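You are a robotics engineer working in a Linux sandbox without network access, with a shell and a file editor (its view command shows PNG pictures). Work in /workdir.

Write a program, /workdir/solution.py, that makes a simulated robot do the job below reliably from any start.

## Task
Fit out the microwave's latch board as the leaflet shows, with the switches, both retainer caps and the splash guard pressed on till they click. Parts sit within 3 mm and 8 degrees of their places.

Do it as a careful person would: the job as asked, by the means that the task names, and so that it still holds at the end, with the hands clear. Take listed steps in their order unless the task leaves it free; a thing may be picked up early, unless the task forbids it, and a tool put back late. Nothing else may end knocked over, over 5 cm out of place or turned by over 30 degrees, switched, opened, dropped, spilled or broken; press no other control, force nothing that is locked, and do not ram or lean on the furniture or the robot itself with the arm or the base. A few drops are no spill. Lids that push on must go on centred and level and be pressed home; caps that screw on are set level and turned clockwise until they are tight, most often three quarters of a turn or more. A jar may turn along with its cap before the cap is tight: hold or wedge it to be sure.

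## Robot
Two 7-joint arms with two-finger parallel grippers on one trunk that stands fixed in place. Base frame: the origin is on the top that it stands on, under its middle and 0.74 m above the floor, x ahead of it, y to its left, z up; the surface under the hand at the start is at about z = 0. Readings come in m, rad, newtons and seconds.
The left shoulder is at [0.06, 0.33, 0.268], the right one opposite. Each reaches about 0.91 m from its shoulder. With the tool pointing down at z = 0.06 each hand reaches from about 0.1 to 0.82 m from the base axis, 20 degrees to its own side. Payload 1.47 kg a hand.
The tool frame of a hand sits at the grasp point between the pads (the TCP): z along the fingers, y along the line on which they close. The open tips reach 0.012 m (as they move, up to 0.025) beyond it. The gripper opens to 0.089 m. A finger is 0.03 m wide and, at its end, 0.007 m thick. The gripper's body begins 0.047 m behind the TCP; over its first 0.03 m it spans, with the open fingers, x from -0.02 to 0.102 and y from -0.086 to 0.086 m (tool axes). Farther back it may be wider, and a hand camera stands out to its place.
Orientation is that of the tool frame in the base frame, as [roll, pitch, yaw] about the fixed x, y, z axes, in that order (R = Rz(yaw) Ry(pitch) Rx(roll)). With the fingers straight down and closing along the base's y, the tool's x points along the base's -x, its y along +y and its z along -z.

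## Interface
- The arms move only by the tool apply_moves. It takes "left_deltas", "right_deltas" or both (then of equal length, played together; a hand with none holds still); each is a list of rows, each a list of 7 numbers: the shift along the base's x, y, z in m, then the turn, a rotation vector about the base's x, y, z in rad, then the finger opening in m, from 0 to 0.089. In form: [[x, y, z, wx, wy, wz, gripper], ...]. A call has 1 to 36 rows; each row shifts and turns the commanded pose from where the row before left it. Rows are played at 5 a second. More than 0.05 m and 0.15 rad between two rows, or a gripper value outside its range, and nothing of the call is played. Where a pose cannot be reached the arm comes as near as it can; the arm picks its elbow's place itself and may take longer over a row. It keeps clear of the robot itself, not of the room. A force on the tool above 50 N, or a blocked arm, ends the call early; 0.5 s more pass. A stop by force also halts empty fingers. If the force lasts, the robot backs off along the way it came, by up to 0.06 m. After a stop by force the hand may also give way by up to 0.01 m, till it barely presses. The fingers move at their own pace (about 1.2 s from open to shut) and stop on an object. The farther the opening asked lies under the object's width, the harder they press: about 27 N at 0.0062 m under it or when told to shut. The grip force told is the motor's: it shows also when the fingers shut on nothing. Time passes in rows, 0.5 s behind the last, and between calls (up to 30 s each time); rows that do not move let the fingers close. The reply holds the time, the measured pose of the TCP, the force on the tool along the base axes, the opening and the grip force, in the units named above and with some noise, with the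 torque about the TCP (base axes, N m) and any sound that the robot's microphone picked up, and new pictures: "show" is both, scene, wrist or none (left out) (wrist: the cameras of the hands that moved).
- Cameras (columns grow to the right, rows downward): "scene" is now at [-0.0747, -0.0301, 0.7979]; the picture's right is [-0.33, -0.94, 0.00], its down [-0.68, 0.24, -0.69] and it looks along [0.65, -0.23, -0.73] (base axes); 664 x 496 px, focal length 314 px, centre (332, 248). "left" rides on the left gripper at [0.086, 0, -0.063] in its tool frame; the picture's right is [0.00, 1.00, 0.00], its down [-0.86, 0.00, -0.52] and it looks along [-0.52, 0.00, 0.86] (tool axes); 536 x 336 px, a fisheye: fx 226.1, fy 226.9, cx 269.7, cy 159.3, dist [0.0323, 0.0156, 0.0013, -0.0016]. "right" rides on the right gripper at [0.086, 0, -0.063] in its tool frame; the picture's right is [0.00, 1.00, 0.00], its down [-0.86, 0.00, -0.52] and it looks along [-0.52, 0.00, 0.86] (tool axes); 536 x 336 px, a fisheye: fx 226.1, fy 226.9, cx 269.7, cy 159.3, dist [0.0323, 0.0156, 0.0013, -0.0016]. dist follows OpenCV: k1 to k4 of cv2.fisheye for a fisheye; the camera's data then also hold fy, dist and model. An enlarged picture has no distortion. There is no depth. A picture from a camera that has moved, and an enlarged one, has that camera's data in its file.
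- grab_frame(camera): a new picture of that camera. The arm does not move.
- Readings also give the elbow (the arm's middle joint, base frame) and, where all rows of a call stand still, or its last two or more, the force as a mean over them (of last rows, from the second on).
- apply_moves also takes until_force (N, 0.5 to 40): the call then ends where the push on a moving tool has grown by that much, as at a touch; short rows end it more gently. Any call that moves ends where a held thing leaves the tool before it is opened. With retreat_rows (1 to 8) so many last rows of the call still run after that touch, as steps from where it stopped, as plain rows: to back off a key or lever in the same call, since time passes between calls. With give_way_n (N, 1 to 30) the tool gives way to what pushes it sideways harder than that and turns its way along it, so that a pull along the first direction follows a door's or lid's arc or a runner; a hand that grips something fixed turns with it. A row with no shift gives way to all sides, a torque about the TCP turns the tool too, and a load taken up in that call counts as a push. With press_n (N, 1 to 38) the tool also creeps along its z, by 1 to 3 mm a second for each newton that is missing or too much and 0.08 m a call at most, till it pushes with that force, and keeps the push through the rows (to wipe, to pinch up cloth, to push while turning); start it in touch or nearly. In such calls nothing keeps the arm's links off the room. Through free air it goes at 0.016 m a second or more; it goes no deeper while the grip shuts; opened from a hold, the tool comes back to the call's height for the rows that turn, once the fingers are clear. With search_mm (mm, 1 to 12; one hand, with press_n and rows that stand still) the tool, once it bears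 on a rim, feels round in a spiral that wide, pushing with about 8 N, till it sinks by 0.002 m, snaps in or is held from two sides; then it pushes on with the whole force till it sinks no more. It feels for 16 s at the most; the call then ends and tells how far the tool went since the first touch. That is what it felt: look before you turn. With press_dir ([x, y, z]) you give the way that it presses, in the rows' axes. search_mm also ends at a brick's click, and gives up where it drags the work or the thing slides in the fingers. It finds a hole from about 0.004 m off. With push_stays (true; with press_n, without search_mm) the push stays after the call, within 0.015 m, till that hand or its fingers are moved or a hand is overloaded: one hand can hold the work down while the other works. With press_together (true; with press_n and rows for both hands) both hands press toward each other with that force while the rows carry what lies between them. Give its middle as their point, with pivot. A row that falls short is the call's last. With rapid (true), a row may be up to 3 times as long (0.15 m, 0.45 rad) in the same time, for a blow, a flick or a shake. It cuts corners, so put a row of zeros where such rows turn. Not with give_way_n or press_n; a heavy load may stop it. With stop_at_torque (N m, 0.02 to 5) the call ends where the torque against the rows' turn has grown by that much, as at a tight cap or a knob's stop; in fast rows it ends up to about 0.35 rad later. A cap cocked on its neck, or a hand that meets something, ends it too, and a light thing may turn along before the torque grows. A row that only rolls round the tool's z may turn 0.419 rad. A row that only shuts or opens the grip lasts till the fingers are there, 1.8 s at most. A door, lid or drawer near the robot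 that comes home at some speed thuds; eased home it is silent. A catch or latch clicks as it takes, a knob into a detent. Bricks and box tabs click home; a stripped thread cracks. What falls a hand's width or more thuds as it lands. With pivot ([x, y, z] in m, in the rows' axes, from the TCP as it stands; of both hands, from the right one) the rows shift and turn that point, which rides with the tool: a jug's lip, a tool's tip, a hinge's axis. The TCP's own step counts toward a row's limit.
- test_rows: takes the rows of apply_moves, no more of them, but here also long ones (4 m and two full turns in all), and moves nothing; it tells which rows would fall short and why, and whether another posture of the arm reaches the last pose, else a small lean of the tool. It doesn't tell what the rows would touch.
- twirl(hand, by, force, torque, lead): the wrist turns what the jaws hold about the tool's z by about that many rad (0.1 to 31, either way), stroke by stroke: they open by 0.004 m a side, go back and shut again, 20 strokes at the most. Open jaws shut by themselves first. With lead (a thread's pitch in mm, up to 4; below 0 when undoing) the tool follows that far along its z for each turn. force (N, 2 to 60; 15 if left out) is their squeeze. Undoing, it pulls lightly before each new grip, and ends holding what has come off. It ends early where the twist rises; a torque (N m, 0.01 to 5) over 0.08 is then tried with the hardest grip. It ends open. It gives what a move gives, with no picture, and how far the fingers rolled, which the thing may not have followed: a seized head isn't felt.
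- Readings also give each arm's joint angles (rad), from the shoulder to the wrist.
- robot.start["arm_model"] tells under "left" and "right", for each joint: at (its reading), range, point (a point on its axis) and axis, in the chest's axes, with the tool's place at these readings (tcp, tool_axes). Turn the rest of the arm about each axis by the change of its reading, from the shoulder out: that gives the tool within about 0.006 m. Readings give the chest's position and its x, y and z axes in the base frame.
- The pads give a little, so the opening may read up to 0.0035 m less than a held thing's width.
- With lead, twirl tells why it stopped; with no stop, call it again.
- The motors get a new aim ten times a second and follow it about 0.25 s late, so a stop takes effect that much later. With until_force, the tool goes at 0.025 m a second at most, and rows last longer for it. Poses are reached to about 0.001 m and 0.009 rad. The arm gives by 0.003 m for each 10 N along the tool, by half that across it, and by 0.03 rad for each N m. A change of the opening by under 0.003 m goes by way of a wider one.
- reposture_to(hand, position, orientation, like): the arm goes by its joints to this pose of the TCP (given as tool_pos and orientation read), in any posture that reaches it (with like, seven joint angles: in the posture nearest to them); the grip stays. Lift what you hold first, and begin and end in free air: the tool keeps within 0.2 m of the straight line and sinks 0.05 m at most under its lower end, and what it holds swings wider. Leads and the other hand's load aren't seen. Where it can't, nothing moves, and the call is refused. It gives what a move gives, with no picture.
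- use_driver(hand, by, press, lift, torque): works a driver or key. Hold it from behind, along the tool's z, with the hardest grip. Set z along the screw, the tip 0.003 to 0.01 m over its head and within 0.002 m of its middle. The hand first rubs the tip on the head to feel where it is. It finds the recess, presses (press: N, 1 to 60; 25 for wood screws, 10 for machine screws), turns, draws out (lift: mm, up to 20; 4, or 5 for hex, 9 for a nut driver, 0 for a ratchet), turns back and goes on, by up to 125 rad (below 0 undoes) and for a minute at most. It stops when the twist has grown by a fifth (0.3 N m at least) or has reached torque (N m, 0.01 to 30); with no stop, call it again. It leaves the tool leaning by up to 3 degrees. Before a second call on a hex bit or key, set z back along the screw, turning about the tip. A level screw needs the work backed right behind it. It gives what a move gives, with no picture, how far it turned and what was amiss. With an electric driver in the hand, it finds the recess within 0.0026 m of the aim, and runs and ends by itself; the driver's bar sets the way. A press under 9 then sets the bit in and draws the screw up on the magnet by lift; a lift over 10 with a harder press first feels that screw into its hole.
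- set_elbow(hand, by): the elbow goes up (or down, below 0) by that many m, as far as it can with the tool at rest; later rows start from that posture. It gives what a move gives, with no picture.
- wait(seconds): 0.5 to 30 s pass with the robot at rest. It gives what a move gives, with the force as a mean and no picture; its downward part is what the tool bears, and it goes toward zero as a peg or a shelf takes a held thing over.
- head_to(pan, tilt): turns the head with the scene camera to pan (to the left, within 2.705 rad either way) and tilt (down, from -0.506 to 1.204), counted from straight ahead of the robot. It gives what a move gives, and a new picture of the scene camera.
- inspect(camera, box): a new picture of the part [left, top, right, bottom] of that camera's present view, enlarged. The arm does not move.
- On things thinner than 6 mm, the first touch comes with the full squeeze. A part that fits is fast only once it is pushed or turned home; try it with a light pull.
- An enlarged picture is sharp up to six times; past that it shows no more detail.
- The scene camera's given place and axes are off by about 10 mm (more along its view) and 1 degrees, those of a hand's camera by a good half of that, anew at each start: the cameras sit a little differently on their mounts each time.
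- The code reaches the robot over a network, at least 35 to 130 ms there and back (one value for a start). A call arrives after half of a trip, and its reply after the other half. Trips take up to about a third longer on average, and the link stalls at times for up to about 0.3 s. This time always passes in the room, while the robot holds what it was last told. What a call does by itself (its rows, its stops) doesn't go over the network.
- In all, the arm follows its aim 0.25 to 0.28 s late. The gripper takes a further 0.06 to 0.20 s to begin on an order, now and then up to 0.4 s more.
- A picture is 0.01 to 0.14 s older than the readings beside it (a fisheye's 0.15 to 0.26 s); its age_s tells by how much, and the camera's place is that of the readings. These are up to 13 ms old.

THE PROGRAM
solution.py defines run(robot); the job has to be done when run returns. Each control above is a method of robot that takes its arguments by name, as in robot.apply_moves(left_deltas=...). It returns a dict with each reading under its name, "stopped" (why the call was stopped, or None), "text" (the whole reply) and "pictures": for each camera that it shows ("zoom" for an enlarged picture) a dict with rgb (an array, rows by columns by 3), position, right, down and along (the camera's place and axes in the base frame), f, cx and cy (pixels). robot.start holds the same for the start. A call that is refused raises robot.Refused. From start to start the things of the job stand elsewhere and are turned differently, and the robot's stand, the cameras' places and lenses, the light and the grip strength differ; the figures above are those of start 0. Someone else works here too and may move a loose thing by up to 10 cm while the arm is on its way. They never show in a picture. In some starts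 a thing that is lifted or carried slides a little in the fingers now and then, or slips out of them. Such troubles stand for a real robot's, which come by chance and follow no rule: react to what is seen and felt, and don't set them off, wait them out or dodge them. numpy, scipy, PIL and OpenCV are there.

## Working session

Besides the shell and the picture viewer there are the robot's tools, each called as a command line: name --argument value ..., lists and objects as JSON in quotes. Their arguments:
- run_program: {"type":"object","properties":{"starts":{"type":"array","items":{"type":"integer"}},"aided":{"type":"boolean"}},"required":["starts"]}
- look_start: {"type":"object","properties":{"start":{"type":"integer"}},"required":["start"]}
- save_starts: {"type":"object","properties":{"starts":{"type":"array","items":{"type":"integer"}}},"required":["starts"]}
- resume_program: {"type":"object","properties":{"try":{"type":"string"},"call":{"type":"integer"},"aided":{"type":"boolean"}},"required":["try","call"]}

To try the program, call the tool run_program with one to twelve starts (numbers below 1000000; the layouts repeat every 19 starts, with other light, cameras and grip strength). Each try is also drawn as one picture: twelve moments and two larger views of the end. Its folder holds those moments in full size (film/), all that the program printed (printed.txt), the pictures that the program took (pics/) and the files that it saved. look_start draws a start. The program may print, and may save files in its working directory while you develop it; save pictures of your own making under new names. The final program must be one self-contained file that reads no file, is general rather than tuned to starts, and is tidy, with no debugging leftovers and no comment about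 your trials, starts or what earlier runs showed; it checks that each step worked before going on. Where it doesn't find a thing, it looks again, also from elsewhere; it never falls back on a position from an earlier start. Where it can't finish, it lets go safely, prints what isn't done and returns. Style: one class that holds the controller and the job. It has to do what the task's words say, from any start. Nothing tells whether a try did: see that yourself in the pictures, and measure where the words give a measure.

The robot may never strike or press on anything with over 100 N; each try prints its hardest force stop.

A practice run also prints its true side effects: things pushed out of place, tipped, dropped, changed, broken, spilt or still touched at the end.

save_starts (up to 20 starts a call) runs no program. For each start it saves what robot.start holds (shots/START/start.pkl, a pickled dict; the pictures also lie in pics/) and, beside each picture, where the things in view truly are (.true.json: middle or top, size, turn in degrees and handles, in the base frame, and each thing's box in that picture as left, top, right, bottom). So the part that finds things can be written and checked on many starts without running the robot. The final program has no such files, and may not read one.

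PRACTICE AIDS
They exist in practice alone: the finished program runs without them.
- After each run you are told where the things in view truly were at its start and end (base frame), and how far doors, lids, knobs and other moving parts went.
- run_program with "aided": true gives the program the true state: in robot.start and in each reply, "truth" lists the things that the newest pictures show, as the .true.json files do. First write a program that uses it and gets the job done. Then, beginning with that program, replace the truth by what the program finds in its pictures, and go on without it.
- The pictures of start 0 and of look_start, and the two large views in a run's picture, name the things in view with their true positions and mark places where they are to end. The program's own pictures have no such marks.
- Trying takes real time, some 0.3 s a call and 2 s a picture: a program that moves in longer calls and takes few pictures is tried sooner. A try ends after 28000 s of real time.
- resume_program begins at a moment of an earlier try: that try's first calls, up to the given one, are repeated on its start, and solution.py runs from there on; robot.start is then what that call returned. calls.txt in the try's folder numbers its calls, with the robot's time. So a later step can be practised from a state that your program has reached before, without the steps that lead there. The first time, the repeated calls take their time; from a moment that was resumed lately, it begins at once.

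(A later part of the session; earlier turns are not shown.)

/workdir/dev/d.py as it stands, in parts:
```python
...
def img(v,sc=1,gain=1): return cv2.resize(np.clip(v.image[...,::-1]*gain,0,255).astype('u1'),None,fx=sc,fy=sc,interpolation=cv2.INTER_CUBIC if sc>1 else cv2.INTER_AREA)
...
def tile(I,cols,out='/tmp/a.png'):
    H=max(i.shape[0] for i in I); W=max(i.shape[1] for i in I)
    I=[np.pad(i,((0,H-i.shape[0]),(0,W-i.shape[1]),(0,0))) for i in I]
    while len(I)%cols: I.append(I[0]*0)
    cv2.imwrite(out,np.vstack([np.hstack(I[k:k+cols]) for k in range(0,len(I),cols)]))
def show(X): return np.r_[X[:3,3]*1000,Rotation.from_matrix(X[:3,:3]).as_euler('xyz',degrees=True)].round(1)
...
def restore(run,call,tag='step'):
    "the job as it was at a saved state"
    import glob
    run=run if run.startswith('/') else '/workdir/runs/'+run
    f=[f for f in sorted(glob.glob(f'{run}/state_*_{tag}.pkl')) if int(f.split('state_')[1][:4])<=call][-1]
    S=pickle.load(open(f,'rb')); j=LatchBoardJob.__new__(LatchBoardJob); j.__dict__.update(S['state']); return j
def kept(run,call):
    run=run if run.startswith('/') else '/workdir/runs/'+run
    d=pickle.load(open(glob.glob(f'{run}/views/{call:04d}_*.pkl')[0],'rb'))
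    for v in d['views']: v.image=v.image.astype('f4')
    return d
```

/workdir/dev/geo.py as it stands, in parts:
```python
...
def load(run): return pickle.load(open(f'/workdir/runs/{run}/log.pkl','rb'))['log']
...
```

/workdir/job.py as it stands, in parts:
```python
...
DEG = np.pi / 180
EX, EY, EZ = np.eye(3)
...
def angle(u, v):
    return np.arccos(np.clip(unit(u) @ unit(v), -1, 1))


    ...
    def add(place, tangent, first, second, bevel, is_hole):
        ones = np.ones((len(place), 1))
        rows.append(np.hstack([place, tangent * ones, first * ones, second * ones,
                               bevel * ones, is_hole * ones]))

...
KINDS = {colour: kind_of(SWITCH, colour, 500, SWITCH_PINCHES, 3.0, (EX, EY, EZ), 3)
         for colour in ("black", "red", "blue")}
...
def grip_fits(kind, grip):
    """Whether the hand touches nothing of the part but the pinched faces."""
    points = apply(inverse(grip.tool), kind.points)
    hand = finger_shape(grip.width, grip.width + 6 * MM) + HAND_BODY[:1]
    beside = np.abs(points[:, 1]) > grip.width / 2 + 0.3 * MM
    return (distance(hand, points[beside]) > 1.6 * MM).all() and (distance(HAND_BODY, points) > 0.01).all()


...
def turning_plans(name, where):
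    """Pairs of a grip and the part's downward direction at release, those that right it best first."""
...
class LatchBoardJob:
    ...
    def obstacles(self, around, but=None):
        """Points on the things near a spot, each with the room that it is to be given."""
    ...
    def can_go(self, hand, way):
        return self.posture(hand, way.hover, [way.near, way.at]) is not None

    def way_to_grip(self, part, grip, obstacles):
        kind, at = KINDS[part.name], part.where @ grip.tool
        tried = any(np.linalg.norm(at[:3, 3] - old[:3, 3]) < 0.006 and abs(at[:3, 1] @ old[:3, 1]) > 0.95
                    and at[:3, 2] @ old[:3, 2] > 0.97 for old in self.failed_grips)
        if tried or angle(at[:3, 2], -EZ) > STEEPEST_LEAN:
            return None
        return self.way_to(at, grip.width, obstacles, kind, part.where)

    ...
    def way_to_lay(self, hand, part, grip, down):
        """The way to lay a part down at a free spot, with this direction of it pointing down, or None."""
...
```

```bash
cd /workdir && for s in 0 2 4 5 6 7 9; do echo "### $s"; awk '/===== guard/{p=1} p' runs/018_start$s/printed.txt | grep -E "insert seat|      #|in place|PRESS|load|guard:" | head -14 | sed -e 's/  */ /g' | cut -c1-180; done;  for s in 0 2 4 5 6 7 8 9; do echo "### $s"; awk '/===== cap/{p=0} /===== black/{p=1} p' runs/018_start$s/printed.txt | grep -A3 -E "insert seat" | grep -E "insert seat|      #" | sed -e 's/  */ /g' -e 's/d=\[[^]]*\]//' | cut -c1-130; done
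```

```text
### 0
[390 934s] load guard w 6.2 held [-0.2 0.4 41.8] seen-held [-0.6 0.2 5.2 1. -0. 0.1] support 0.53
guard: it has slid in the fingers
 #392 apply r n=36 d=[ 0. 0. -106.9] g=0.0 {'until_force': 2} -> p=[ 502. -196.9 53.9] F=[ 0.4 -0.7 0.5] w=6.2/26.8 ht hand): the force on the tool changed by as much as was 
 #393 apply r n=36 d=[ 0.5 -0.6 -106.9] g=0.0 {'until_force': 2} -> p=[ 502. -196.8 53.9] F=[0.4 0.1 0.4] w=6.2/26.0 t hand): the force on the tool changed by as much as was a
[419 1013s] load guard w 5.9 held [-0.4 0.4 41.4] seen-held [ 0.5 -0.1 -0. -0.6 0. -0.1] support 0.51
[420 1015s] insert seat [ 384. -109.8 71.4 180. -0.6 89.8]
 #421 apply r n=15 d=[ 0.2 0.1 -28.2] g=0.0 {'until_force': 3} -> p=[ 383.8 -109.6 71.1] F=[ 0.6 1.1 -2.6] w=5.9/26.6 snap ht hand): the force on the tool changed by as much as was
[430 1033s] in place guard 2 [-0.6 -0.1 0.4 -0.2 -0.7 -0.1] support 0.66 clicks 1
### 2
[329 835s] load guard w 6.0 held [-0.7 0.4 42.5] seen-held [-0.5 -0. 1.5 0.6 -0.1 -0.1] support 0.56
[330 837s] insert seat [ 384.4 -209. 71. -180. 0.6 90.2]
 #331 apply r n=15 d=[ 0.5 -0.6 -28.1] g=0.0 {'until_force': 3} -> p=[ 383.9 -208.8 72.6] F=[ 0.2 -1.5 0.7] w=6.0/27.2 snap ht hand): the force on the tool changed by as much as wa
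[340 855s] in place guard 2 [ 0. 0. 0.7 0. -0. 0.2] support 0.65 clicks 1
### 4
guard: it is not between the fingers
 #448 apply l n=19 d=[ 6.8 1.5 -53.6] g=42.0 {'until_force': 2} -> p=[459.9 228.8 57.2] F=[-0.1 0.4 0.2] w=49.7/20.5 t hand): the force on the tool changed by as much as was a
[474 1104s] load guard w 5.8 held [ 0.4 0.4 41.7] seen-held [-0.2 -0.2 -0.2 -0.7 -0. -0.3] support 0.48
[475 1105s] insert seat [334.5 139.5 71.8 180. -0.7 90.2]
 #476 apply l n=15 d=[ -0.2 -0.3 -28.1] g=0.0 {'until_force': 3} -> p=[334. 139.7 71.5] F=[ 0.3 -0.3 -1.4] w=5.8/27.7 snap t hand): the force on the tool changed by as much as was 
[485 1123s] in place guard 2 [-0.7 0.1 -0.2 0. -0.1 0.1] support 0.67 clicks 1
### 5
[384 961s] load guard w 6.1 held [ 0.1 0.4 41.6] seen-held [-0.1 -0.3 -3.8 -1. 0. -0. ] support 0.60
[385 962s] insert seat [334.4 39.2 75.3 180. -1. 90.1]
 #386 apply l n=15 d=[ -0.1 0.5 -28.1] g=0.0 {'until_force': 3} -> p=[334.4 39.2 85.9] F=[-0.4 0.8 -1. ] w=6.1/27.5 t hand): the force on the tool changed by as much as was a
 #387 apply l n=3 d=[0. 0. 0.] g=0.0 {'press_n': 18, 'search_mm': 3} -> p=[334. 39.9 75.8] F=[0. 0. 0.8] w=6.1/27.4 snap hand): it sank and bears again, or is held from two sides
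[396 987s] in place guard 2 [-0.1 0.1 0.5 0.1 -1.8 -0.5] support 0.68 clicks 1
### 6
[357 872s] load guard w 5.8 held [ 0.3 0.4 42.3] seen-held [ 0.4 -0.4 -1.1 -1.4 0. 0.1] support 0.49
[358 873s] insert seat [ 384.1 -110.9 73.5 180. -1.4 89.7]
 #359 apply r n=15 d=[ -0.2 -0.1 -28. ] g=0.0 {'until_force': 3} -> p=[ 384.4 -111.3 82.6] F=[ 0.5 0.7 -0.7] w=5.8/26.6 ht hand): the force on the tool changed by as much as was 
 #360 apply r n=3 d=[0. 0. 0.] g=0.0 {'press_n': 18, 'search_mm': 3} -> p=[ 383.6 -110.4 71.7] F=[ 0.3 -0.8 -0.4] w=5.8/26.4 snap t hand): it sank and bears again, or is held from 
[369 896s] in place guard 2 [-0.6 0.2 0.4 -0.2 -1.8 0.2] support 0.69 clicks 1
### 7
[382 1053s] load guard w 6.0 held [ 0.2 0.4 42.1] seen-held [ 0.2 -0.1 0.2 -0.6 -0. -0.4] support 0.54
[383 1055s] insert seat [334. 39.5 71.9 180. -0.6 90.3]
 #384 apply r n=14 d=[ 0. 0. -27.8] g=0.0 {'until_force': 3} -> p=[333.6 39.7 72. ] F=[-2. 1.2 -1.3] w=6.0/23.1 snap ht hand): the force on the tool changed by as much as was 
[393 1072s] in place guard 2 [-0.4 -0.1 0.9 0.2 -1.2 0.2] support 0.68 clicks 1
### 9
[368 906s] load guard w 6.1 held [-0.1 0.4 42.4] seen-held [ 0.1 -0.1 0.4 -0.1 0. -0.3] support 0.56
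[369 907s] insert seat [ 383.8 -110.1 71.9 180. -0.1 90.2]
 #370 apply r n=14 d=[ 0.4 0. -27.8] g=0.0 {'until_force': 3} -> p=[ 384. -110. 72.2] F=[ 0. 1.6 -0.7] w=6.1/26.9 snap ht hand): the force on the tool changed by as much as was 
[379 939s] in place guard 2 [-0.5 0.1 0.5 -0.1 0.1 0.2] support 0.71 clicks 1
### 0
[ 52 165s] insert seat [ 387.3 -178. 56.2 179.9 0.4 90.1]
 #53 apply r n=15  g=10.0 {'until_force': 3} -> p=[ 387.7 -178.1 57.1] F=[ 1.5 -1.2 -0.8] w=18.0/21.2 snap ht hand): the force on 
[ 86 226s] insert seat [ 387.7 -111.1 56.1 -180. 0.8 90.1]
 #87 apply r n=15  g=10.0 {'until_force': 3} -> p=[ 387.6 -111.4 57.4] F=[ 1.8 0.9 -3.5] w=17.9/22.5 snap ht hand): the force on t
[121 302s] insert seat [387.9 -44.8 57.2 179.9 0.1 89.4]
 #122 apply r n=14  g=10.0 {'until_force': 3} -> p=[388.2 -44.6 62.8] F=[-1.4 0. -0.6] w=18.1/20.2 ht hand): the force on the tool
 #123 apply r n=3  g=10.0 {'press_n': 12, 'search_mm': 3} -> p=[388.1 -45.3 57.8] F=[-0.3 0.5 0.7] w=18.1/19.8 snap t hand): it sa
[182 463s] insert seat [ 415.5 -149.7 56.4 180. 1.1 88.9]
 #183 apply r n=14  g=6.1 {'until_force': 3} -> p=[ 415.6 -149.7 57.8] F=[-1.3 0.2 1.2] w=13.1/17.8 ht hand): the force on the too
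[217 548s] insert seat [415.8 -77.3 56.5 180. -0. 89.8]
 #218 apply r n=14  g=6.1 {'until_force': 3} -> p=[416.1 -77.3 56.8] F=[-0.2 -0.2 0.9] w=13.1/18.7 ht hand): the force on the tool
### 2
[ 52 157s] insert seat [ 387.7 -277.7 56.3 179.9 0.4 89.9]
 #53 apply r n=14  g=10.0 {'until_force': 3} -> p=[ 388.3 -277.4 63. ] F=[-0.3 -0.2 -0.1] w=17.9/23.7 ht hand): the force on the t
 #54 apply r n=3  g=10.0 {'press_n': 12, 'search_mm': 3} -> p=[ 387.8 -277.4 57.2] F=[-0.7 -0.3 0.5] w=17.9/23.5 snap t hand): it 
[ 87 225s] insert seat [ 387.3 -212.7 55.5 180. 0.5 90.2]
 #88 apply r n=14  g=10.0 {'until_force': 3} -> p=[ 387.8 -212.5 56.7] F=[ 1.6 0.8 -3. ] w=17.7/21.1 snap ht hand): the force on t
[150 377s] insert seat [ 387. -146.4 56.4 -180. -0.1 90.1]
 #151 apply r n=14  g=10.0 {'until_force': 3} -> p=[ 387.6 -146.2 57. ] F=[ 1.3 1.7 -3.2] w=18.3/22.1 snap ht hand): the force on 
[184 473s] insert seat [ 416.1 -249.7 56.3 180. 1. 90.4]
 #185 apply r n=14  g=6.1 {'until_force': 3} -> p=[ 416.3 -249.7 57.9] F=[ 0. 0.8 -0.2] w=13.1/28.0 ht hand): the force on the too
[218 548s] insert seat [ 415.5 -176.4 55.2 180. 0.3 90.1]
 #219 apply r n=14  g=6.1 {'until_force': 3} -> p=[ 415.5 -176.5 70. ] F=[-0.2 -0.3 0.2] w=13.1/17.7 t hand): the force on the too
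 #220 apply r n=3  g=6.1 {'press_n': 8, 'search_mm': 3} -> p=[ 415.9 -177.2 55.3] F=[-1.1 -0.6 1.1] w=13.1/18.1 t hand): it sank a
### 4
[152 389s] insert seat [336.6 72.4 55.1 179.9 0.2 89.3]
 #153 apply l n=14  g=10.0 {'until_force': 3} -> p=[337.4 71.8 61.1] F=[ 0.7 0.2 -0.3] w=18.0/23.0 t hand): the force on the tool 
 #154 apply l n=3  g=10.0 {'press_n': 12, 'search_mm': 3} -> p=[337.7 72.1 55.6] F=[-0.2 0.7 0.3] w=18.0/22.6 snap hand): it sank 
[187 487s] insert seat [337.6 137.9 56.2 180. 0.7 90. ]
 #188 apply l n=15  g=10.0 {'until_force': 3} -> p=[337.9 137.8 57.3] F=[ 0.6 -0.5 0.8] w=18.1/21.9 snap t hand): the force on the
[230 575s] insert seat [ 337.9 203.8 56.1 -180. 0.8 90.1]
 #231 apply l n=14  g=10.0 {'until_force': 3} -> p=[338.4 204.5 62.4] F=[ 0.1 -2.2 -0.4] w=17.9/22.3 t hand): the force on the too
 #232 apply l n=3  g=10.0 {'press_n': 12, 'search_mm': 3} -> p=[338. 203.6 57. ] F=[ 0. -0.5 1.4] w=17.9/21.7 snap hand): it sank 
[265 646s] insert seat [ 365.9 98.8 56.5 -180. 0.6 90.8]
 #266 apply l n=14  g=6.1 {'until_force': 3} -> p=[366.4 98.8 57.3] F=[-1.3 -0.1 1. ] w=13.2/16.5 t hand): the force on the tool c
[300 718s] insert seat [ 366. 173.1 55.2 -180. 0.7 -89.9]
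 #301 apply l n=14  g=6.1 {'until_force': 3} -> p=[366.1 173.1 56.8] F=[0. 0.1 0.2] w=13.2/16.8 t hand): the force on the tool cha
### 5
[ 53 160s] insert seat [337.5 -27.3 58.6 179.9 3.2 90. ]
 #54 apply l n=15  g=10.0 {'until_force': 3} -> p=[337.8 -27.1 60.1] F=[ 2.3 -1.1 -1.9] w=18.3/22.0 snap t hand): the force on the
[ 88 224s] insert seat [338. 37.7 55.5 180. 0.5 90. ]
 #89 apply r n=14  g=10.0 {'until_force': 3} -> p=[337.7 37.8 65.5] F=[0. 0.3 0.8] w=9.7/0.2 snap ht hand): the force on the tool 
[130 311s] insert seat [337.8 105.2 56.3 179.9 0.1 89.8]
 #131 apply l n=15  g=10.0 {'until_force': 3} -> p=[338.7 105.2 63.1] F=[-1.2 -0.2 1.8] w=18.0/20.7 t hand): the force on the tool
 #132 apply l n=3  g=10.0 {'press_n': 12, 'search_mm': 3} -> p=[338. 105.4 57. ] F=[-0.1 -1. 0.5] w=18.0/20.9 snap hand): it sank 
[165 395s] insert seat [365.8 -0.4 57.5 180. 0.5 90.2]
 #166 apply l n=14  g=6.1 {'until_force': 3} -> p=[366. -0.6 73. ] F=[-0.1 -0.4 0.4] w=13.3/19.3 hand): the force on the tool chan
 #167 apply l n=3  g=6.1 {'press_n': 8, 'search_mm': 3} -> p=[366.4 -1.2 55.3] F=[-3.4 6.7 10.2] w=13.3/18.9 
[200 528s] insert seat [365.7 72.8 57.4 179.9 0.2 90.2]
 #201 apply l n=15  g=6.1 {'until_force': 3} -> p=[365.8 72.3 57.7] F=[0.3 0.4 0. ] w=13.6/19.2 t hand): the force on the tool cha
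### 6
[ 61 178s] insert seat [ 387.1 -178.1 55.8 179.9 0.3 90.1]
 #62 apply r n=14  g=10.0 {'until_force': 3} -> p=[ 387.4 -178. 62.1] F=[0.1 0. 0.8] w=18.1/21.1 ht hand): the force on the tool c
 #63 apply r n=3  g=10.0 {'press_n': 12, 'search_mm': 3} -> p=[ 387.8 -178.3 56.6] F=[-1.2 -1.2 0.7] w=18.1/21.9 snap t hand): it 
[105 279s] insert seat [ 387.4 -112.4 57. 180. 0. 89.9]
 #106 apply r n=15  g=10.0 {'until_force': 3} -> p=[ 387.5 -112.5 58.1] F=[ 0.3 0. -1.4] w=18.1/20.6 snap ht hand): the force on t
[185 494s] insert seat [387.2 -46.4 56.7 179.9 -0.1 90. ]
 #186 apply r n=15  g=10.0 {'until_force': 3} -> p=[387.9 -46.7 57. ] F=[ 1.5 -0.1 -1.8] w=17.9/20.9 snap ht hand): the force on t
[219 569s] insert seat [ 415.6 -149.7 58.2 -180. -1. 93.6]
 #220 apply r n=14  g=6.1 {'until_force': 3} -> p=[ 416.3 -149. 74.5] F=[-0.9 0.5 0.3] w=13.6/18.5 t hand): the force on the tool 
 #221 apply r n=3  g=6.1 {'press_n': 8, 'search_mm': 3} -> p=[ 414.8 -148.5 55.9] F=[ 0.8 -1.2 0.2] w=13.6/18.7 t hand): it sank a
[254 656s] insert seat [416. -77.1 55.9 180. 0.3 90.2]
 #255 apply r n=15  g=6.1 {'until_force': 3} -> p=[416.2 -77. 57. ] F=[-0.3 -0.7 0.2] w=12.9/19.0 ht hand): the force on the tool 
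### 7
[ 54 176s] insert seat [337.8 -27.6 56.6 179.9 0.2 90.1]
 #55 apply l n=15  g=10.0 {'until_force': 3} -> p=[338. -28.4 62.3] F=[-0.3 0.7 -0.4] w=18.0/20.0 t hand): the force on the tool c
 #56 apply l n=3  g=10.0 {'press_n': 12, 'search_mm': 3} -> p=[337.9 -27.7 56.9] F=[ 0.5 -0.1 -0.4] w=18.0/19.7 snap hand): it san
[ 89 249s] insert seat [337.4 39.3 57. 179.9 0.2 89.8]
 #90 apply l n=15  g=10.0 {'until_force': 3} -> p=[338. 39.7 57.6] F=[0.8 0.4 0.6] w=18.0/19.7 snap t hand): the force on the tool
[123 331s] insert seat [337.9 104.2 56.9 180. 0. 90. ]
 #124 apply l n=15  g=10.0 {'until_force': 3} -> p=[338.1 104.3 57.5] F=[-0.7 -0.9 -0.7] w=18.0/17.3 snap t hand): the force on th
[180 486s] insert seat [365.8 0.6 56.3 180. 0.7 89.3]
 #181 apply l n=15  g=6.1 {'until_force': 3} -> p=[366. 0.7 57.2] F=[-0.6 -0.3 1.6] w=13.2/16.6 t hand): the force on the tool cha
[215 574s] insert seat [ 366.4 73.3 56.5 -180. -0.3 88.7]
 #216 apply l n=15  g=6.1 {'until_force': 3} -> p=[366.6 72.3 73.1] F=[-0.6 0.5 1. ] w=13.7/18.3 hand): the force on the tool chan
 #217 apply l n=3  g=6.1 {'press_n': 8, 'search_mm': 3} -> p=[366. 73.8 56.8] F=[-0.1 -0.7 0.2] w=13.0/18.0 hand): it sank and bea
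### 8
[ 52 149s] insert seat [337.1 -27.2 57.2 179.9 0.1 90. ]
 #53 apply l n=15  g=10.0 {'until_force': 3} -> p=[337.9 -27.3 58.1] F=[ 1.4 -1.5 -1.3] w=18.1/16.1 snap t hand): the force on the
[ 88 232s] insert seat [337.6 38.6 56.2 180. -0.2 89.9]
 #89 apply l n=14  g=10.0 {'until_force': 3} -> p=[338. 38.3 56.7] F=[ 0.5 -0.9 -1.9] w=18.4/17.2 snap t hand): the force on the t
[226 554s] insert seat [337.7 103.6 56.6 179.9 0.1 89.9]
 #227 apply l n=14  g=10.0 {'until_force': 3} -> p=[337.7 103.5 57.1] F=[ 1.1 -0.8 -1.8] w=17.9/17.5 snap t hand): the force on th
[260 628s] insert seat [365.9 -0.4 57.9 180. 0.5 88.9]
 #261 apply l n=14  g=6.1 {'until_force': 3} -> p=[366.5 -0.2 73.1] F=[ 0.2 -0.2 0.5] w=13.6/14.8 hand): the force on the tool cha
 #262 apply l n=3  g=6.1 {'press_n': 8, 'search_mm': 3} -> p=[365.7 -0.3 57.4] F=[-0.3 -0.2 0.7] w=13.1/15.2 hand): it sank and be
[295 699s] insert seat [ 366. 71.8 57.4 -180. -0. 90. ]
 #296 apply l n=14  g=6.1 {'until_force': 3} -> p=[365.4 71.9 57.8] F=[ 0.6 -1.3 0.7] w=13.1/14.7 t hand): the force on the tool c
### 9
[ 52 149s] insert seat [ 387.3 -178.4 55.3 -180. -0.8 90.3]
 #53 apply r n=15  g=10.0 {'until_force': 3} -> p=[ 387.8 -178.2 56.5] F=[ 1.2 3.1 -2.5] w=17.9/22.1 snap ht hand): the force on t
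[108 259s] insert seat [ 386.6 -111.6 55.4 180. 1.4 90. ]
 #109 apply r n=15  g=10.0 {'until_force': 3} -> p=[ 387.7 -111.1 58.1] F=[ 2.7 -1.2 -0.6] w=17.7/23.2 snap ht hand): the force on
[186 460s] insert seat [ 387.8 -45.5 55.4 -180. 1.3 90.6]
 #187 apply r n=14  g=10.0 {'until_force': 3} -> p=[387.6 -45.6 58. ] F=[ 1.4 0.9 -1.1] w=17.8/22.9 snap ht hand): the force on th
[220 532s] insert seat [ 415.6 -150.9 56.3 179.9 0.9 89.6]
 #221 apply r n=15  g=6.1 {'until_force': 3} -> p=[ 415.4 -150.5 57.5] F=[ 0.2 -0.1 0.4] w=13.2/19.6 ht hand): the force on the to
[263 619s] insert seat [415.7 -75.8 56.3 180. -0.1 90.6]
 #264 apply r n=14  g=6.1 {'until_force': 3} -> p=[415.6 -75.6 57. ] F=[0.9 0.1 0.9] w=13.3/19.4 ht hand): the force on the tool c
```

```bash
cd /workdir && awk '/===== guard/{p=1} p' runs/018_start1/printed.txt | head -20 | cut -c1-200; echo; grep -v "^      #" runs/018_start3/printed.txt | sed -n 14,60p | cut -c1-220; ls runs/018_start1 runs/018_start1/views runs/018_start3 runs/018_start3/views | head -120; python -c "
import pickle
L=pickle.load(open('runs/018_start1/log.pkl','rb'))
seen=set()
for n,k,o in L:
    if n not in seen: seen.add(n); print(n,list(o))
print(set(str(o.get('heard')) for n,k,o in L))
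"
```

```text
[316  736s] ===== guard
[319  741s] survey grey[187,-41]/6175
[328  766s]   search guard 3 [176.5 -39.7  -9.7 179.8 -49.6  -0.8] merit 0.74 lead 0.21
[328  766s] mplan guard NONE 0.0s
[328  780s] tplan guard NONE 14.5s
guard: there is no way to grip it
[331  796s] survey grey[187,-40]/6144
[340  817s]   search guard 3 [ 176.7  -39.8   -9.8 -179.9  -49.6   -1. ] merit 0.74 lead 0.09
[340  817s] mplan guard NONE 0.0s
[340  833s] tplan guard NONE 16.3s
guard: there is no way to grip it
[343  850s] survey grey[187,-40]/6203
[352  869s]   search guard 3 [ 176.6  -39.8   -9.8 -180.   -49.5   -1. ] merit 0.73 lead 0.06
[352  869s] mplan guard NONE 0.0s
[352  889s] tplan guard NONE 19.4s
guard: there is no way to grip it
[355  906s] survey grey[187,-41]/6175
[364  928s]   search guard 3 [ 176.6  -39.9   -9.8 -180.   -49.6   -0.8] merit 0.75 lead 0.13
[364  928s] mplan guard NONE 0.0s
[364  945s] tplan guard NONE 17.1s

[ 75  194s] mplan red left w=17.9 open=23.0 pick [185.1 133.9  -2.8] lean 0 put [-14.1  -2.   27.3] lean 0 0.1s
[ 85  212s]   load red w 17.9 held [-2.5 -1.  27.7] seen-held [ 0.1 -0.3  0.8 -0.1  0.1  0.2] support 0.77
[ 86  213s] insert seat [337.5  38.5  57.2 179.9  -0.1  89.8]
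[ 97  231s] in place red 2 [-0.1 -0.2  0.9  0.2 -0.5 -0.2] support 0.81 clicks 1
[ 97  231s] ===== blue
[100  236s] survey grey[112,0]/6412 green[-51,317]/1093 yellow[-44,-150]/430 blue[-74,201]/317 black?[121,0]/523 black[187,251]/208 black[135,196]/191
[110  255s]   search blue 3 [ -71.8  198.7  -22.1  110.2  -89.8 -132.7] merit 0.83 lead 0.04
[110  255s] mplan blue NONE 0.0s
[119  277s]   search green 3 [-48.2 319.2 -30.1   0.    0.   37.1] merit 0.84 lead 0.34
[119  277s] mplan blue NONE 0.0s
[119  279s] tplan blue NONE 2.2s
[119  281s] tplan green left w=14.1 open=24.1 pick [-48.2 319.2  -2.6] lean 0 put [ 31.5 152.7   9.4] lean 0 1.7s
[134  329s] survey grey[112,0]/6445 green[34,156]/1016 yellow[-44,-151]/430 blue[-74,202]/325 black?[122,0]/515 black[187,251]/199 black[135,196]/193
[145  350s]   search blue 3 [ -71.8  198.7  -22.1 -138.1  -89.9  115.7] merit 0.84 lead 0.04
[145  350s] mplan blue NONE 0.0s
[154  371s]   search green 3 [  31.3  152.5  -18.    -0.    -0.  -112.3] merit 0.88 lead 0.31
[154  371s] mplan blue NONE 0.0s
[154  373s] tplan blue NONE 1.6s
[154  374s] tplan green left w=14.1 open=24.1 pick [ 31.3 152.5   9.5] lean 0 put [ 31.5 152.7   9.4] lean 0 1.1s
[169  416s] survey grey[112,0]/6484 green[35,156]/997 yellow[-43,-147]/432 blue[-74,202]/323 black?[121,0]/518 black[187,251]/199 black[135,196]/196
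[180  446s]   search blue 3 [ -71.8  198.7  -22.1   99.1  -89.8 -121.5] merit 0.83 lead 0.04
[180  446s] mplan blue NONE 0.0s
[189  471s]   search green 3 [  31.9  152.   -18.    -0.    -0.  -112.3] merit 0.87 lead 0.37
[189  471s] mplan blue NONE 0.0s
[189  473s] tplan blue NONE 1.8s
[189  473s] tplan green left w=14.1 open=24.1 pick [ 31.9 152.    9.5] lean 0 put [ 31.5 152.7   9.4] lean 0 0.9s
[204  512s] survey grey[112,0]/6464 green[35,156]/1022 yellow[-44,-150]/435 blue[-74,201]/318 black?[122,0]/515 black[187,251]/210 black[136,196]/191
[215  538s]   search blue 3 [-71.9 198.6 -22.1 -33.7 -89.9  11.4] merit 0.85 lead 0.04
[215  538s] mplan blue NONE 0.0s
[224  560s]   search green 3 [  32.5  152.1  -18.    -0.    -0.  -112.2] merit 0.87 lead 0.35
[224  560s] mplan blue NONE 0.0s
[224  561s] tplan blue NONE 1.6s
[224  562s] tplan green left w=14.1 open=24.1 pick [ 32.5 152.1   9.5] lean 0 put [ 31.5 152.7   9.4] lean 0 1.1s
[239  594s] survey grey[112,0]/6470 green[34,157]/1002 yellow[-43,-147]/428 blue[-74,202]/323 black?[121,0]/523 black[187,251]/205 black[135,196]/191
[250  616s]   search blue 3 [-71.8 198.6 -22.1 -33.8 -89.8  11.6] merit 0.82 lead 0.04
[250  616s] mplan blue NONE 0.0s
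[259  635s]   search green 3 [  31.1  153.   -18.    -0.    -0.  -112.8] merit 0.87 lead 0.35
[259  635s] mplan blue NONE 0.0s
[259  636s] tplan blue NONE 1.6s
[259  638s] tplan green left w=14.1 open=24.1 pick [ 31.1 153.    9.5] lean 0 put [ 31.5 152.7   9.4] lean 0 1.7s
[274  667s] survey grey[113,0]/6470 green[35,156]/1005 yellow[-44,-150]/434 blue[-74,201]/318 black?[122,0]/515 black[187,251]/207 black[135,195]/188
[285  688s]   search blue 3 [-71.9 198.7 -22.1 -26.5 -89.9   4.2] merit 0.85 lead 0.04
[285  688s] mplan blue NONE 0.0s
[294  706s]   search green 3 [  31.6  152.7  -18.    -0.    -0.  -112.3] merit 0.87 lead 0.35
[294  706s] mplan blue NONE 0.0s
[294  708s] tplan blue NONE 1.6s
[294  709s] tplan green left w=14.1 open=24.1 pick [ 31.6 152.7   9.5] lean 0 put [ 31.5 152.7   9.4] lean 0 0.9s
runs/018_start1:
calls.txt
film
film.png
log.pkl
pics
printed.txt
solution.py
state_0030_step.pkl
state_0052_insert.pkl
state_0063_step.pkl
state_0088_insert.pkl
state_0099_step.pkl
state_0141_insert.pkl
state_0152_step.pkl
state_0184_insert.pkl
state_0195_step.pkl
state_0236_insert.pkl
state_0247_step.pkl
state_0270_insert.pkl
state_0282_step.pkl
state_0305_insert.pkl
state_0316_step.pkl
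views

runs/018_start1/views:
0032_survey.pkl
0041_locate.pkl
0051_load.pkl
0063_check.pkl
0066_survey.pkl
0075_locate.pkl
0087_load.pkl
0099_check.pkl
0102_survey.pkl
0111_locate.pkl
0129_locate.pkl
0140_load.pkl
0152_check.pkl
0155_survey.pkl
0164_locate.pkl
0173_locate.pkl
0183_load.pkl
0195_check.pkl
0198_survey.pkl
0207_locate.pkl
0225_locate.pkl
0235_load.pkl
0247_check.pkl
0250_survey.pkl
0259_locate.pkl
0269_load.pkl
0282_check.pkl
0285_survey.pkl
0294_locate.pkl
0304_load.pkl
0316_check.pkl
0319_survey.pkl
0328_locate.pkl
0331_survey.pkl
0340_locate.pkl
0343_survey.pkl
0352_locate.pkl
0355_survey.pkl
0364_locate.pkl
0367_survey.pkl
0376_locate.pkl
0379_survey.pkl
0388_locate.pkl
0391_survey.pkl
0400_locate.pkl
0403_survey.pkl
0412_locate.pkl
0415_survey.pkl
0424_locate.pkl
0427_survey.pkl
0436_locate.pkl

runs/018_start3:
calls.txt
film
film.png
log.pkl
pics
printed.txt
solution.py
state_0030_step.pkl
state_0052_insert.pkl
state_0063_step.pkl
state_0086_insert.pkl
state_0097_step.pkl
views

runs/018_start3/views:
0032_survey.pkl
0041_locate.pkl
0051_load.pkl
0063_check.pkl
0066_survey.pkl
0075_locate.pkl
0085_load.pkl
0097_check.pkl
0100_survey.pkl
0110_locate.pkl
0119_locate.pkl
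0134_survey.pkl
0145_locate.pkl
0154_locate.pkl
0169_survey.pkl
0180_locate.pkl
0189_locate.pkl
0204_survey.pkl
0215_locate.pkl
0224_locate.pkl
0239_survey.pkl
0250_locate.pkl
0259_locate.pkl
0274_survey.pkl
0285_locate.pkl
0294_locate.pkl
head_to ['stopped', 'text', 't', 'left_tool_pos', 'left_orientation', 'left_ft_force', 'left_wrist_torque', 'left_gripper_width', 'left_gripper_force', 'left_joint angles', 'left_elbow', 'right_tool_pos', 'right_orientation', 'right_ft_force', 'right_wrist_torque', 'right_gripper_width', 'right_gripper_force', 'right_joint angles', 'right_elbow', 'chest position', 'chest axes', 'head pan, tilt', 'truth']
reposture_to ['stopped', 'text', 't', 'left_tool_pos', 'left_orientation', 'left_ft_force', 'left_wrist_torque', 'left_gripper_width', 'left_gripper_force', 'left_joint angles', 'left_elbow', 'right_tool_pos', 'right_orientation', 'right_ft_force', 'right_wrist_torque', 'right_gripper_width', 'right_gripper_force', 'right_joint angles', 'right_elbow', 'chest position', 'chest axes', 'head pan, tilt', 'truth']
wait ['stopped', 'text', 't', 'left_tool_pos', 'left_orientation', 'left_ft_force', 'left_mean force', 'left_wrist_torque', 'left_gripper_width', 'left_gripper_force', 'left_joint angles', 'left_elbow', 'right_tool_pos', 'right_orientation', 'right_ft_force', 'right_mean force', 'right_wrist_torque', 'right_gripper_width', 'right_gripper_force', 'right_joint angles', 'right_elbow', 'chest position', 'chest axes', 'head pan, tilt', 'truth']
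inspect ['stopped', 'text', '1.38 times; it has an f, cx and cy of its own', 'truth']
apply_moves ['stopped', 'text', 't', 'left_tool_pos', 'left_orientation', 'left_ft_force', 'left_mean force', 'left_wrist_torque', 'left_gripper_width', 'left_gripper_force', 'left_joint angles', 'left_elbow', 'right_tool_pos', 'right_orientation', 'right_ft_force', 'right_mean force', 'right_wrist_torque', 'right_gripper_width', 'right_gripper_force', 'right_joint angles', 'right_elbow', "left joints allow a turn about the tool's z of", 'chest position', 'chest axes', 'head pan, tilt', 'truth']
{'None', 'snap'}
```

```bash
cd /workdir && cat > dev/t_plan.py <<'E'
from d import *
import collections
def why(j,part,top=14):
    kind=KINDS[part.name]; obs=j.obstacles(part.spot,part); P=turning_plans(part.name,part.where); print(len(P),'plans'); C=collections.Counter(); n=0
    for t in P:
        pick=j.way_to_grip(part,t.grip,obs)
        if not pick: C['blocked']+=1; continue
        hands=[h for h in j.hands if j.can_go(h,pick)]
        if not hands: C['noreach']+=1; r='noreach'
        elif not grip_fits(kind,t.grip): C['nofit']+=1; r='nofit'
        else:
            t0=time.time(); put=j.way_to_lay(hands[0],part,t.grip,t.down) if n<top else None; r=f'{hands} put {put is not None} {time.time()-t0:.1f}s'; C['ok']+=1; n+=1
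        if sum(C.values())-C['blocked']<60 and n<=top: print(f'cost {t.cost:.2f} w {t.grip.width*1000:.1f} grip',show(t.grip.tool),'down',t.down,'tilt',round(t.tilt/DEG),'lean',round(angle(pick.at[:3,2],-EZ)/DEG),'dir',pick.at[:3,2],r)
    print(C)
if __name__=='__main__':
    for run,call,loc in (('018_start1',316,328),('018_start3',97,110)):
        j=restore(run,call); d=kept(run,loc); j.parts=[d['part']]; print(run,show(d['part'].where)); why(j,d['part'])
E
cd dev && python t_plan.py; python -c "
from d import *
I=[img(v,1) for v in kept('018_start1',328)['views']]+[img(v,1) for v in kept('018_start3',110)['views']]
I=[cv2.resize(i,(400,400)) for i in I]
tile(I,3)"
```

```text
018_start1 [528.5   0.1  20.3 179.8 -49.6  -0.8]
283 plans
cost 0.74 w 50.0 grip [ 20.9   0.   15.5 180.   70.    0. ] down [-0.48  0.   -0.88] tilt 0 lean 60 dir [-0.87  0.01 -0.49] noreach
cost 0.80 w 50.0 grip [ 22.8   0.   16.1 180.   70.    0. ] down [-0.48  0.   -0.88] tilt 0 lean 60 dir [-0.87  0.01 -0.49] noreach
cost 1.02 w 2.7 grip [ 27.2  -0.   13.6  90.    0.  -90. ] down [-0.54  0.   -0.84] tilt 0 lean 40 dir [-0.65  0.01 -0.76] noreach
cost 1.02 w 2.7 grip [ 27.2   0.   13.6 -90.    0.   90. ] down [-0.54  0.   -0.84] tilt 0 lean 40 dir [-0.65  0.01 -0.76] noreach
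cost 1.03 w 2.7 grip [ 26.9   3.2  13.6  90.    0.  -80. ] down [-0.54  0.   -0.84] tilt 0 lean 41 dir [-0.64  0.18 -0.75] noreach
cost 1.03 w 2.7 grip [ 26.9   3.2  13.6 -90.    0.  100. ] down [-0.54  0.   -0.84] tilt 0 lean 41 dir [-0.64  0.18 -0.75] noreach
cost 1.03 w 2.7 grip [  26.9   -3.2   13.6   90.     0.  -100. ] down [-0.54  0.   -0.84] tilt 0 lean 41 dir [-0.64 -0.16 -0.75] noreach
cost 1.03 w 2.7 grip [ 26.9  -3.2  13.6 -90.    0.   80. ] down [-0.54  0.   -0.84] tilt 0 lean 41 dir [-0.64 -0.16 -0.75] noreach
cost 1.07 w 2.7 grip [ 26.1   6.2  13.6  90.    0.  -70. ] down [-0.54  0.   -0.84] tilt 0 lean 44 dir [-0.6   0.35 -0.72] noreach
cost 1.07 w 2.7 grip [ 26.1   6.2  13.6 -90.    0.  110. ] down [-0.54  0.   -0.84] tilt 0 lean 44 dir [-0.6   0.35 -0.72] noreach
cost 1.07 w 2.7 grip [ 26.1  -6.2  13.6 -90.    0.   70. ] down [-0.54  0.   -0.84] tilt 0 lean 44 dir [-0.61 -0.33 -0.71] noreach
cost 1.07 w 2.7 grip [  26.1   -6.2   13.6   90.     0.  -110. ] down [-0.54  0.   -0.84] tilt 0 lean 44 dir [-0.61 -0.33 -0.71] noreach
cost 1.07 w 2.7 grip [ 29.7  -0.   13.6  90.    0.  -90. ] down [-0.54  0.   -0.84] tilt 0 lean 40 dir [-0.65  0.01 -0.76] noreach
cost 1.07 w 2.7 grip [ 29.7   0.   13.6 -90.    0.   90. ] down [-0.54  0.   -0.84] tilt 0 lean 40 dir [-0.65  0.01 -0.76] noreach
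cost 1.08 w 2.7 grip [ 27.2  -7.   13.6  90.    0.  -90. ] down [-0.54  0.   -0.84] tilt 0 lean 40 dir [-0.65  0.01 -0.76] noreach
cost 1.08 w 2.7 grip [ 27.2   7.   13.6  90.    0.  -90. ] down [-0.54  0.   -0.84] tilt 0 lean 40 dir [-0.65  0.01 -0.76] noreach
cost 1.08 w 2.7 grip [ 27.2   7.   13.6 -90.    0.   90. ] down [-0.54  0.   -0.84] tilt 0 lean 40 dir [-0.65  0.01 -0.76] noreach
cost 1.08 w 2.7 grip [ 27.2  -7.   13.6 -90.    0.   90. ] down [-0.54  0.   -0.84] tilt 0 lean 40 dir [-0.65  0.01 -0.76] noreach
cost 1.08 w 2.7 grip [ 29.4   3.6  13.6  90.    0.  -80. ] down [-0.54  0.   -0.84] tilt 0 lean 41 dir [-0.64  0.18 -0.75] noreach
cost 1.08 w 2.7 grip [ 29.4   3.6  13.6 -90.    0.  100. ] down [-0.54  0.   -0.84] tilt 0 lean 41 dir [-0.64  0.18 -0.75] noreach
cost 1.08 w 2.7 grip [  29.4   -3.6   13.6   90.     0.  -100. ] down [-0.54  0.   -0.84] tilt 0 lean 41 dir [-0.64 -0.16 -0.75] noreach
cost 1.08 w 2.7 grip [ 29.4  -3.6  13.6 -90.    0.   80. ] down [-0.54  0.   -0.84] tilt 0 lean 41 dir [-0.64 -0.16 -0.75] noreach
cost 1.09 w 2.7 grip [ 28.1  -3.7  13.6  90.    0.  -80. ] down [-0.54  0.   -0.84] tilt 0 lean 41 dir [-0.64  0.18 -0.75] noreach
cost 1.09 w 2.7 grip [ 25.7  10.1  13.6  90.    0.  -80. ] down [-0.54  0.   -0.84] tilt 0 lean 41 dir [-0.64  0.18 -0.75] noreach
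cost 1.09 w 2.7 grip [ 25.7  10.1  13.6 -90.    0.  100. ] down [-0.54  0.   -0.84] tilt 0 lean 41 dir [-0.64  0.18 -0.75] noreach
cost 1.09 w 2.7 grip [ 28.1  -3.7  13.6 -90.    0.  100. ] down [-0.54  0.   -0.84] tilt 0 lean 41 dir [-0.64  0.18 -0.75] noreach
cost 1.09 w 2.7 grip [  25.7  -10.1   13.6   90.     0.  -100. ] down [-0.54  0.   -0.84] tilt 0 lean 41 dir [-0.64 -0.16 -0.75] noreach
cost 1.09 w 2.7 grip [  28.1    3.7   13.6   90.     0.  -100. ] down [-0.54  0.   -0.84] tilt 0 lean 41 dir [-0.64 -0.16 -0.75] noreach
cost 1.09 w 2.7 grip [ 28.1   3.7  13.6 -90.    0.   80. ] down [-0.54  0.   -0.84] tilt 0 lean 41 dir [-0.64 -0.16 -0.75] noreach
cost 1.09 w 2.7 grip [ 25.7 -10.1  13.6 -90.    0.   80. ] down [-0.54  0.   -0.84] tilt 0 lean 41 dir [-0.64 -0.16 -0.75] noreach
cost 1.12 w 2.7 grip [ 28.5   7.1  13.6  90.    0.  -70. ] down [-0.54  0.   -0.84] tilt 0 lean 44 dir [-0.6   0.35 -0.72] noreach
cost 1.12 w 2.7 grip [ 28.5   7.1  13.6 -90.    0.  110. ] down [-0.54  0.   -0.84] tilt 0 lean 44 dir [-0.6   0.35 -0.72] noreach
cost 1.12 w 2.7 grip [ 28.5  -7.1  13.6 -90.    0.   70. ] down [-0.54  0.   -0.84] tilt 0 lean 44 dir [-0.61 -0.33 -0.71] noreach
cost 1.12 w 2.7 grip [  28.5   -7.1   13.6   90.     0.  -110. ] down [-0.54  0.   -0.84] tilt 0 lean 44 dir [-0.61 -0.33 -0.71] noreach
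cost 1.13 w 2.7 grip [ 28.5  -0.4  13.6  90.    0.  -70. ] down [-0.54  0.   -0.84] tilt 0 lean 44 dir [-0.6   0.35 -0.72] noreach
cost 1.13 w 2.7 grip [ 28.5  -0.4  13.6 -90.    0.  110. ] down [-0.54  0.   -0.84] tilt 0 lean 44 dir [-0.6   0.35 -0.72] noreach
cost 1.13 w 2.7 grip [  28.5    0.4   13.6   90.     0.  -110. ] down [-0.54  0.   -0.84] tilt 0 lean 44 dir [-0.61 -0.33 -0.71] noreach
cost 1.13 w 2.7 grip [ 28.5   0.4  13.6 -90.    0.   70. ] down [-0.54  0.   -0.84] tilt 0 lean 44 dir [-0.61 -0.33 -0.71] noreach
cost 1.13 w 2.7 grip [ 27.2 -12.5  13.6  90.    0.  -90. ] down [-0.54  0.   -0.84] tilt 0 lean 40 dir [-0.65  0.01 -0.76] noreach
cost 1.13 w 2.7 grip [ 27.2  12.5  13.6  90.    0.  -90. ] down [-0.54  0.   -0.84] tilt 0 lean 40 dir [-0.65  0.01 -0.76] noreach
cost 1.13 w 2.7 grip [ 27.2  12.5  13.6 -90.    0.   90. ] down [-0.54  0.   -0.84] tilt 0 lean 40 dir [-0.65  0.01 -0.76] noreach
cost 1.13 w 2.7 grip [ 27.2 -12.5  13.6 -90.    0.   90. ] down [-0.54  0.   -0.84] tilt 0 lean 40 dir [-0.65  0.01 -0.76] noreach
cost 1.13 w 2.7 grip [ 29.7  -7.   13.6  90.    0.  -90. ] down [-0.54  0.   -0.84] tilt 0 lean 40 dir [-0.65  0.01 -0.76] noreach
cost 1.13 w 2.7 grip [ 29.7   7.   13.6  90.    0.  -90. ] down [-0.54  0.   -0.84] tilt 0 lean 40 dir [-0.65  0.01 -0.76] noreach
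cost 1.13 w 2.7 grip [ 29.7   7.   13.6 -90.    0.   90. ] down [-0.54  0.   -0.84] tilt 0 lean 40 dir [-0.65  0.01 -0.76] noreach
cost 1.13 w 2.7 grip [ 29.7  -7.   13.6 -90.    0.   90. ] down [-0.54  0.   -0.84] tilt 0 lean 40 dir [-0.65  0.01 -0.76] noreach
cost 1.14 w 2.7 grip [ 29.1  -9.1  13.6  90.    0.  -80. ] down [-0.54  0.   -0.84] tilt 0 lean 41 dir [-0.64  0.18 -0.75] noreach
cost 1.14 w 2.7 grip [ 24.8  15.5  13.6  90.    0.  -80. ] down [-0.54  0.   -0.84] tilt 0 lean 41 dir [-0.64  0.18 -0.75] noreach
cost 1.14 w 2.7 grip [ 24.8  15.5  13.6 -90.    0.  100. ] down [-0.54  0.   -0.84] tilt 0 lean 41 dir [-0.64  0.18 -0.75] noreach
cost 1.14 w 2.7 grip [ 29.1  -9.1  13.6 -90.    0.  100. ] down [-0.54  0.   -0.84] tilt 0 lean 41 dir [-0.64  0.18 -0.75] noreach
cost 1.14 w 2.7 grip [  24.8  -15.5   13.6   90.     0.  -100. ] down [-0.54  0.   -0.84] tilt 0 lean 41 dir [-0.64 -0.16 -0.75] noreach
cost 1.14 w 2.7 grip [  29.1    9.1   13.6   90.     0.  -100. ] down [-0.54  0.   -0.84] tilt 0 lean 41 dir [-0.64 -0.16 -0.75] noreach
cost 1.14 w 2.7 grip [ 29.1   9.1  13.6 -90.    0.   80. ] down [-0.54  0.   -0.84] tilt 0 lean 41 dir [-0.64 -0.16 -0.75] noreach
cost 1.14 w 2.7 grip [ 24.8 -15.5  13.6 -90.    0.   80. ] down [-0.54  0.   -0.84] tilt 0 lean 41 dir [-0.64 -0.16 -0.75] noreach
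cost 1.14 w 2.7 grip [ 31.7  -0.   13.6  90.    0.  -90. ] down [-0.54  0.   -0.84] tilt 0 lean 40 dir [-0.65  0.01 -0.76] noreach
cost 1.14 w 2.7 grip [ 31.7   0.   13.6 -90.    0.   90. ] down [-0.54  0.   -0.84] tilt 0 lean 40 dir [-0.65  0.01 -0.76] noreach
cost 1.14 w 2.7 grip [ 30.6  -3.3  13.6  90.    0.  -80. ] down [-0.54  0.   -0.84] tilt 0 lean 41 dir [-0.64  0.18 -0.75] noreach
cost 1.14 w 2.7 grip [ 28.2  10.5  13.6  90.    0.  -80. ] down [-0.54  0.   -0.84] tilt 0 lean 41 dir [-0.64  0.18 -0.75] noreach
cost 1.14 w 2.7 grip [ 28.2  10.5  13.6 -90.    0.  100. ] down [-0.54  0.   -0.84] tilt 0 lean 41 dir [-0.64  0.18 -0.75] noreach
Counter({'noreach': 202, 'blocked': 79, 'nofit': 2})
018_start3 [ 280.1  238.7    8.   110.5  -89.8 -132.9]
270 plans
cost 0.62 w 36.8 grip [ 19.7   4.4  17.6   0.  -90.    0. ] down [-0.51  0.   -0.86] tilt 0 lean 0 dir [ 0.  0. -1.] noreach
cost 0.69 w 36.8 grip [ 21.7   4.4  17.6   0.  -90.    0. ] down [-0.51  0.   -0.86] tilt 0 lean 0 dir [ 0.  0. -1.] noreach
cost 0.77 w 36.8 grip [ 21.6   4.4  13.9   0.  -80.    0. ] down [-0.62  0.   -0.78] tilt 0 lean 10 dir [-0.16  0.07 -0.99] noreach
cost 0.77 w 36.8 grip [  19.7    4.4   17.6 -180.    90.     0. ] down [-0.73  0.   -0.68] tilt 0 lean 0 dir [ 0.  0. -1.] noreach
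cost 0.83 w 36.8 grip [ 23.6   4.4  13.6   0.  -80.    0. ] down [-0.62  0.   -0.78] tilt 0 lean 10 dir [-0.16  0.07 -0.99] noreach
cost 0.83 w 36.8 grip [  21.7    4.4   17.6 -180.    90.     0. ] down [-0.73  0.   -0.68] tilt 0 lean 0 dir [ 0.  0. -1.] noreach
cost 2.58 w 36.8 grip [ 22.8   4.4  10.    0.  -70.    0. ] down [-0.78  0.   -0.62] tilt 90 lean 20 dir [-0.31  0.13 -0.94] noreach
cost 2.65 w 36.8 grip [ 24.7   4.4   9.4   0.  -70.    0. ] down [-0.78  0.   -0.62] tilt 90 lean 20 dir [-0.31  0.13 -0.94] noreach
cost 2.74 w 36.8 grip [ 21.6   4.4  13.9   0.   80.  180. ] down [-1.    0.    0.08] tilt 90 lean 10 dir [-0.16  0.07 -0.99] noreach
cost 2.78 w 36.8 grip [ 22.8   4.4  10.    0.   70.  180. ] down [-1.    0.    0.08] tilt 90 lean 20 dir [-0.31  0.13 -0.94] noreach
cost 2.81 w 36.8 grip [ 23.6   4.4  13.6   0.   80.  180. ] down [-1.    0.    0.08] tilt 90 lean 10 dir [-0.16  0.07 -0.99] noreach
cost 2.84 w 36.8 grip [ 24.7   4.4   9.4   0.   70.  180. ] down [-1.    0.    0.08] tilt 90 lean 20 dir [-0.31  0.13 -0.94] noreach
Counter({'blocked': 258, 'noreach': 12})/workdir/dev/t_plan.py:17: UserWarning: Gimbal lock detected. Setting third angle to zero since it is not possible to uniquely determine all angles.
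  j=restore(run,call); d=kept(run,loc); j.parts=[d['part']]; print(run,show(d['part'].where)); why(j,d['part'])
```

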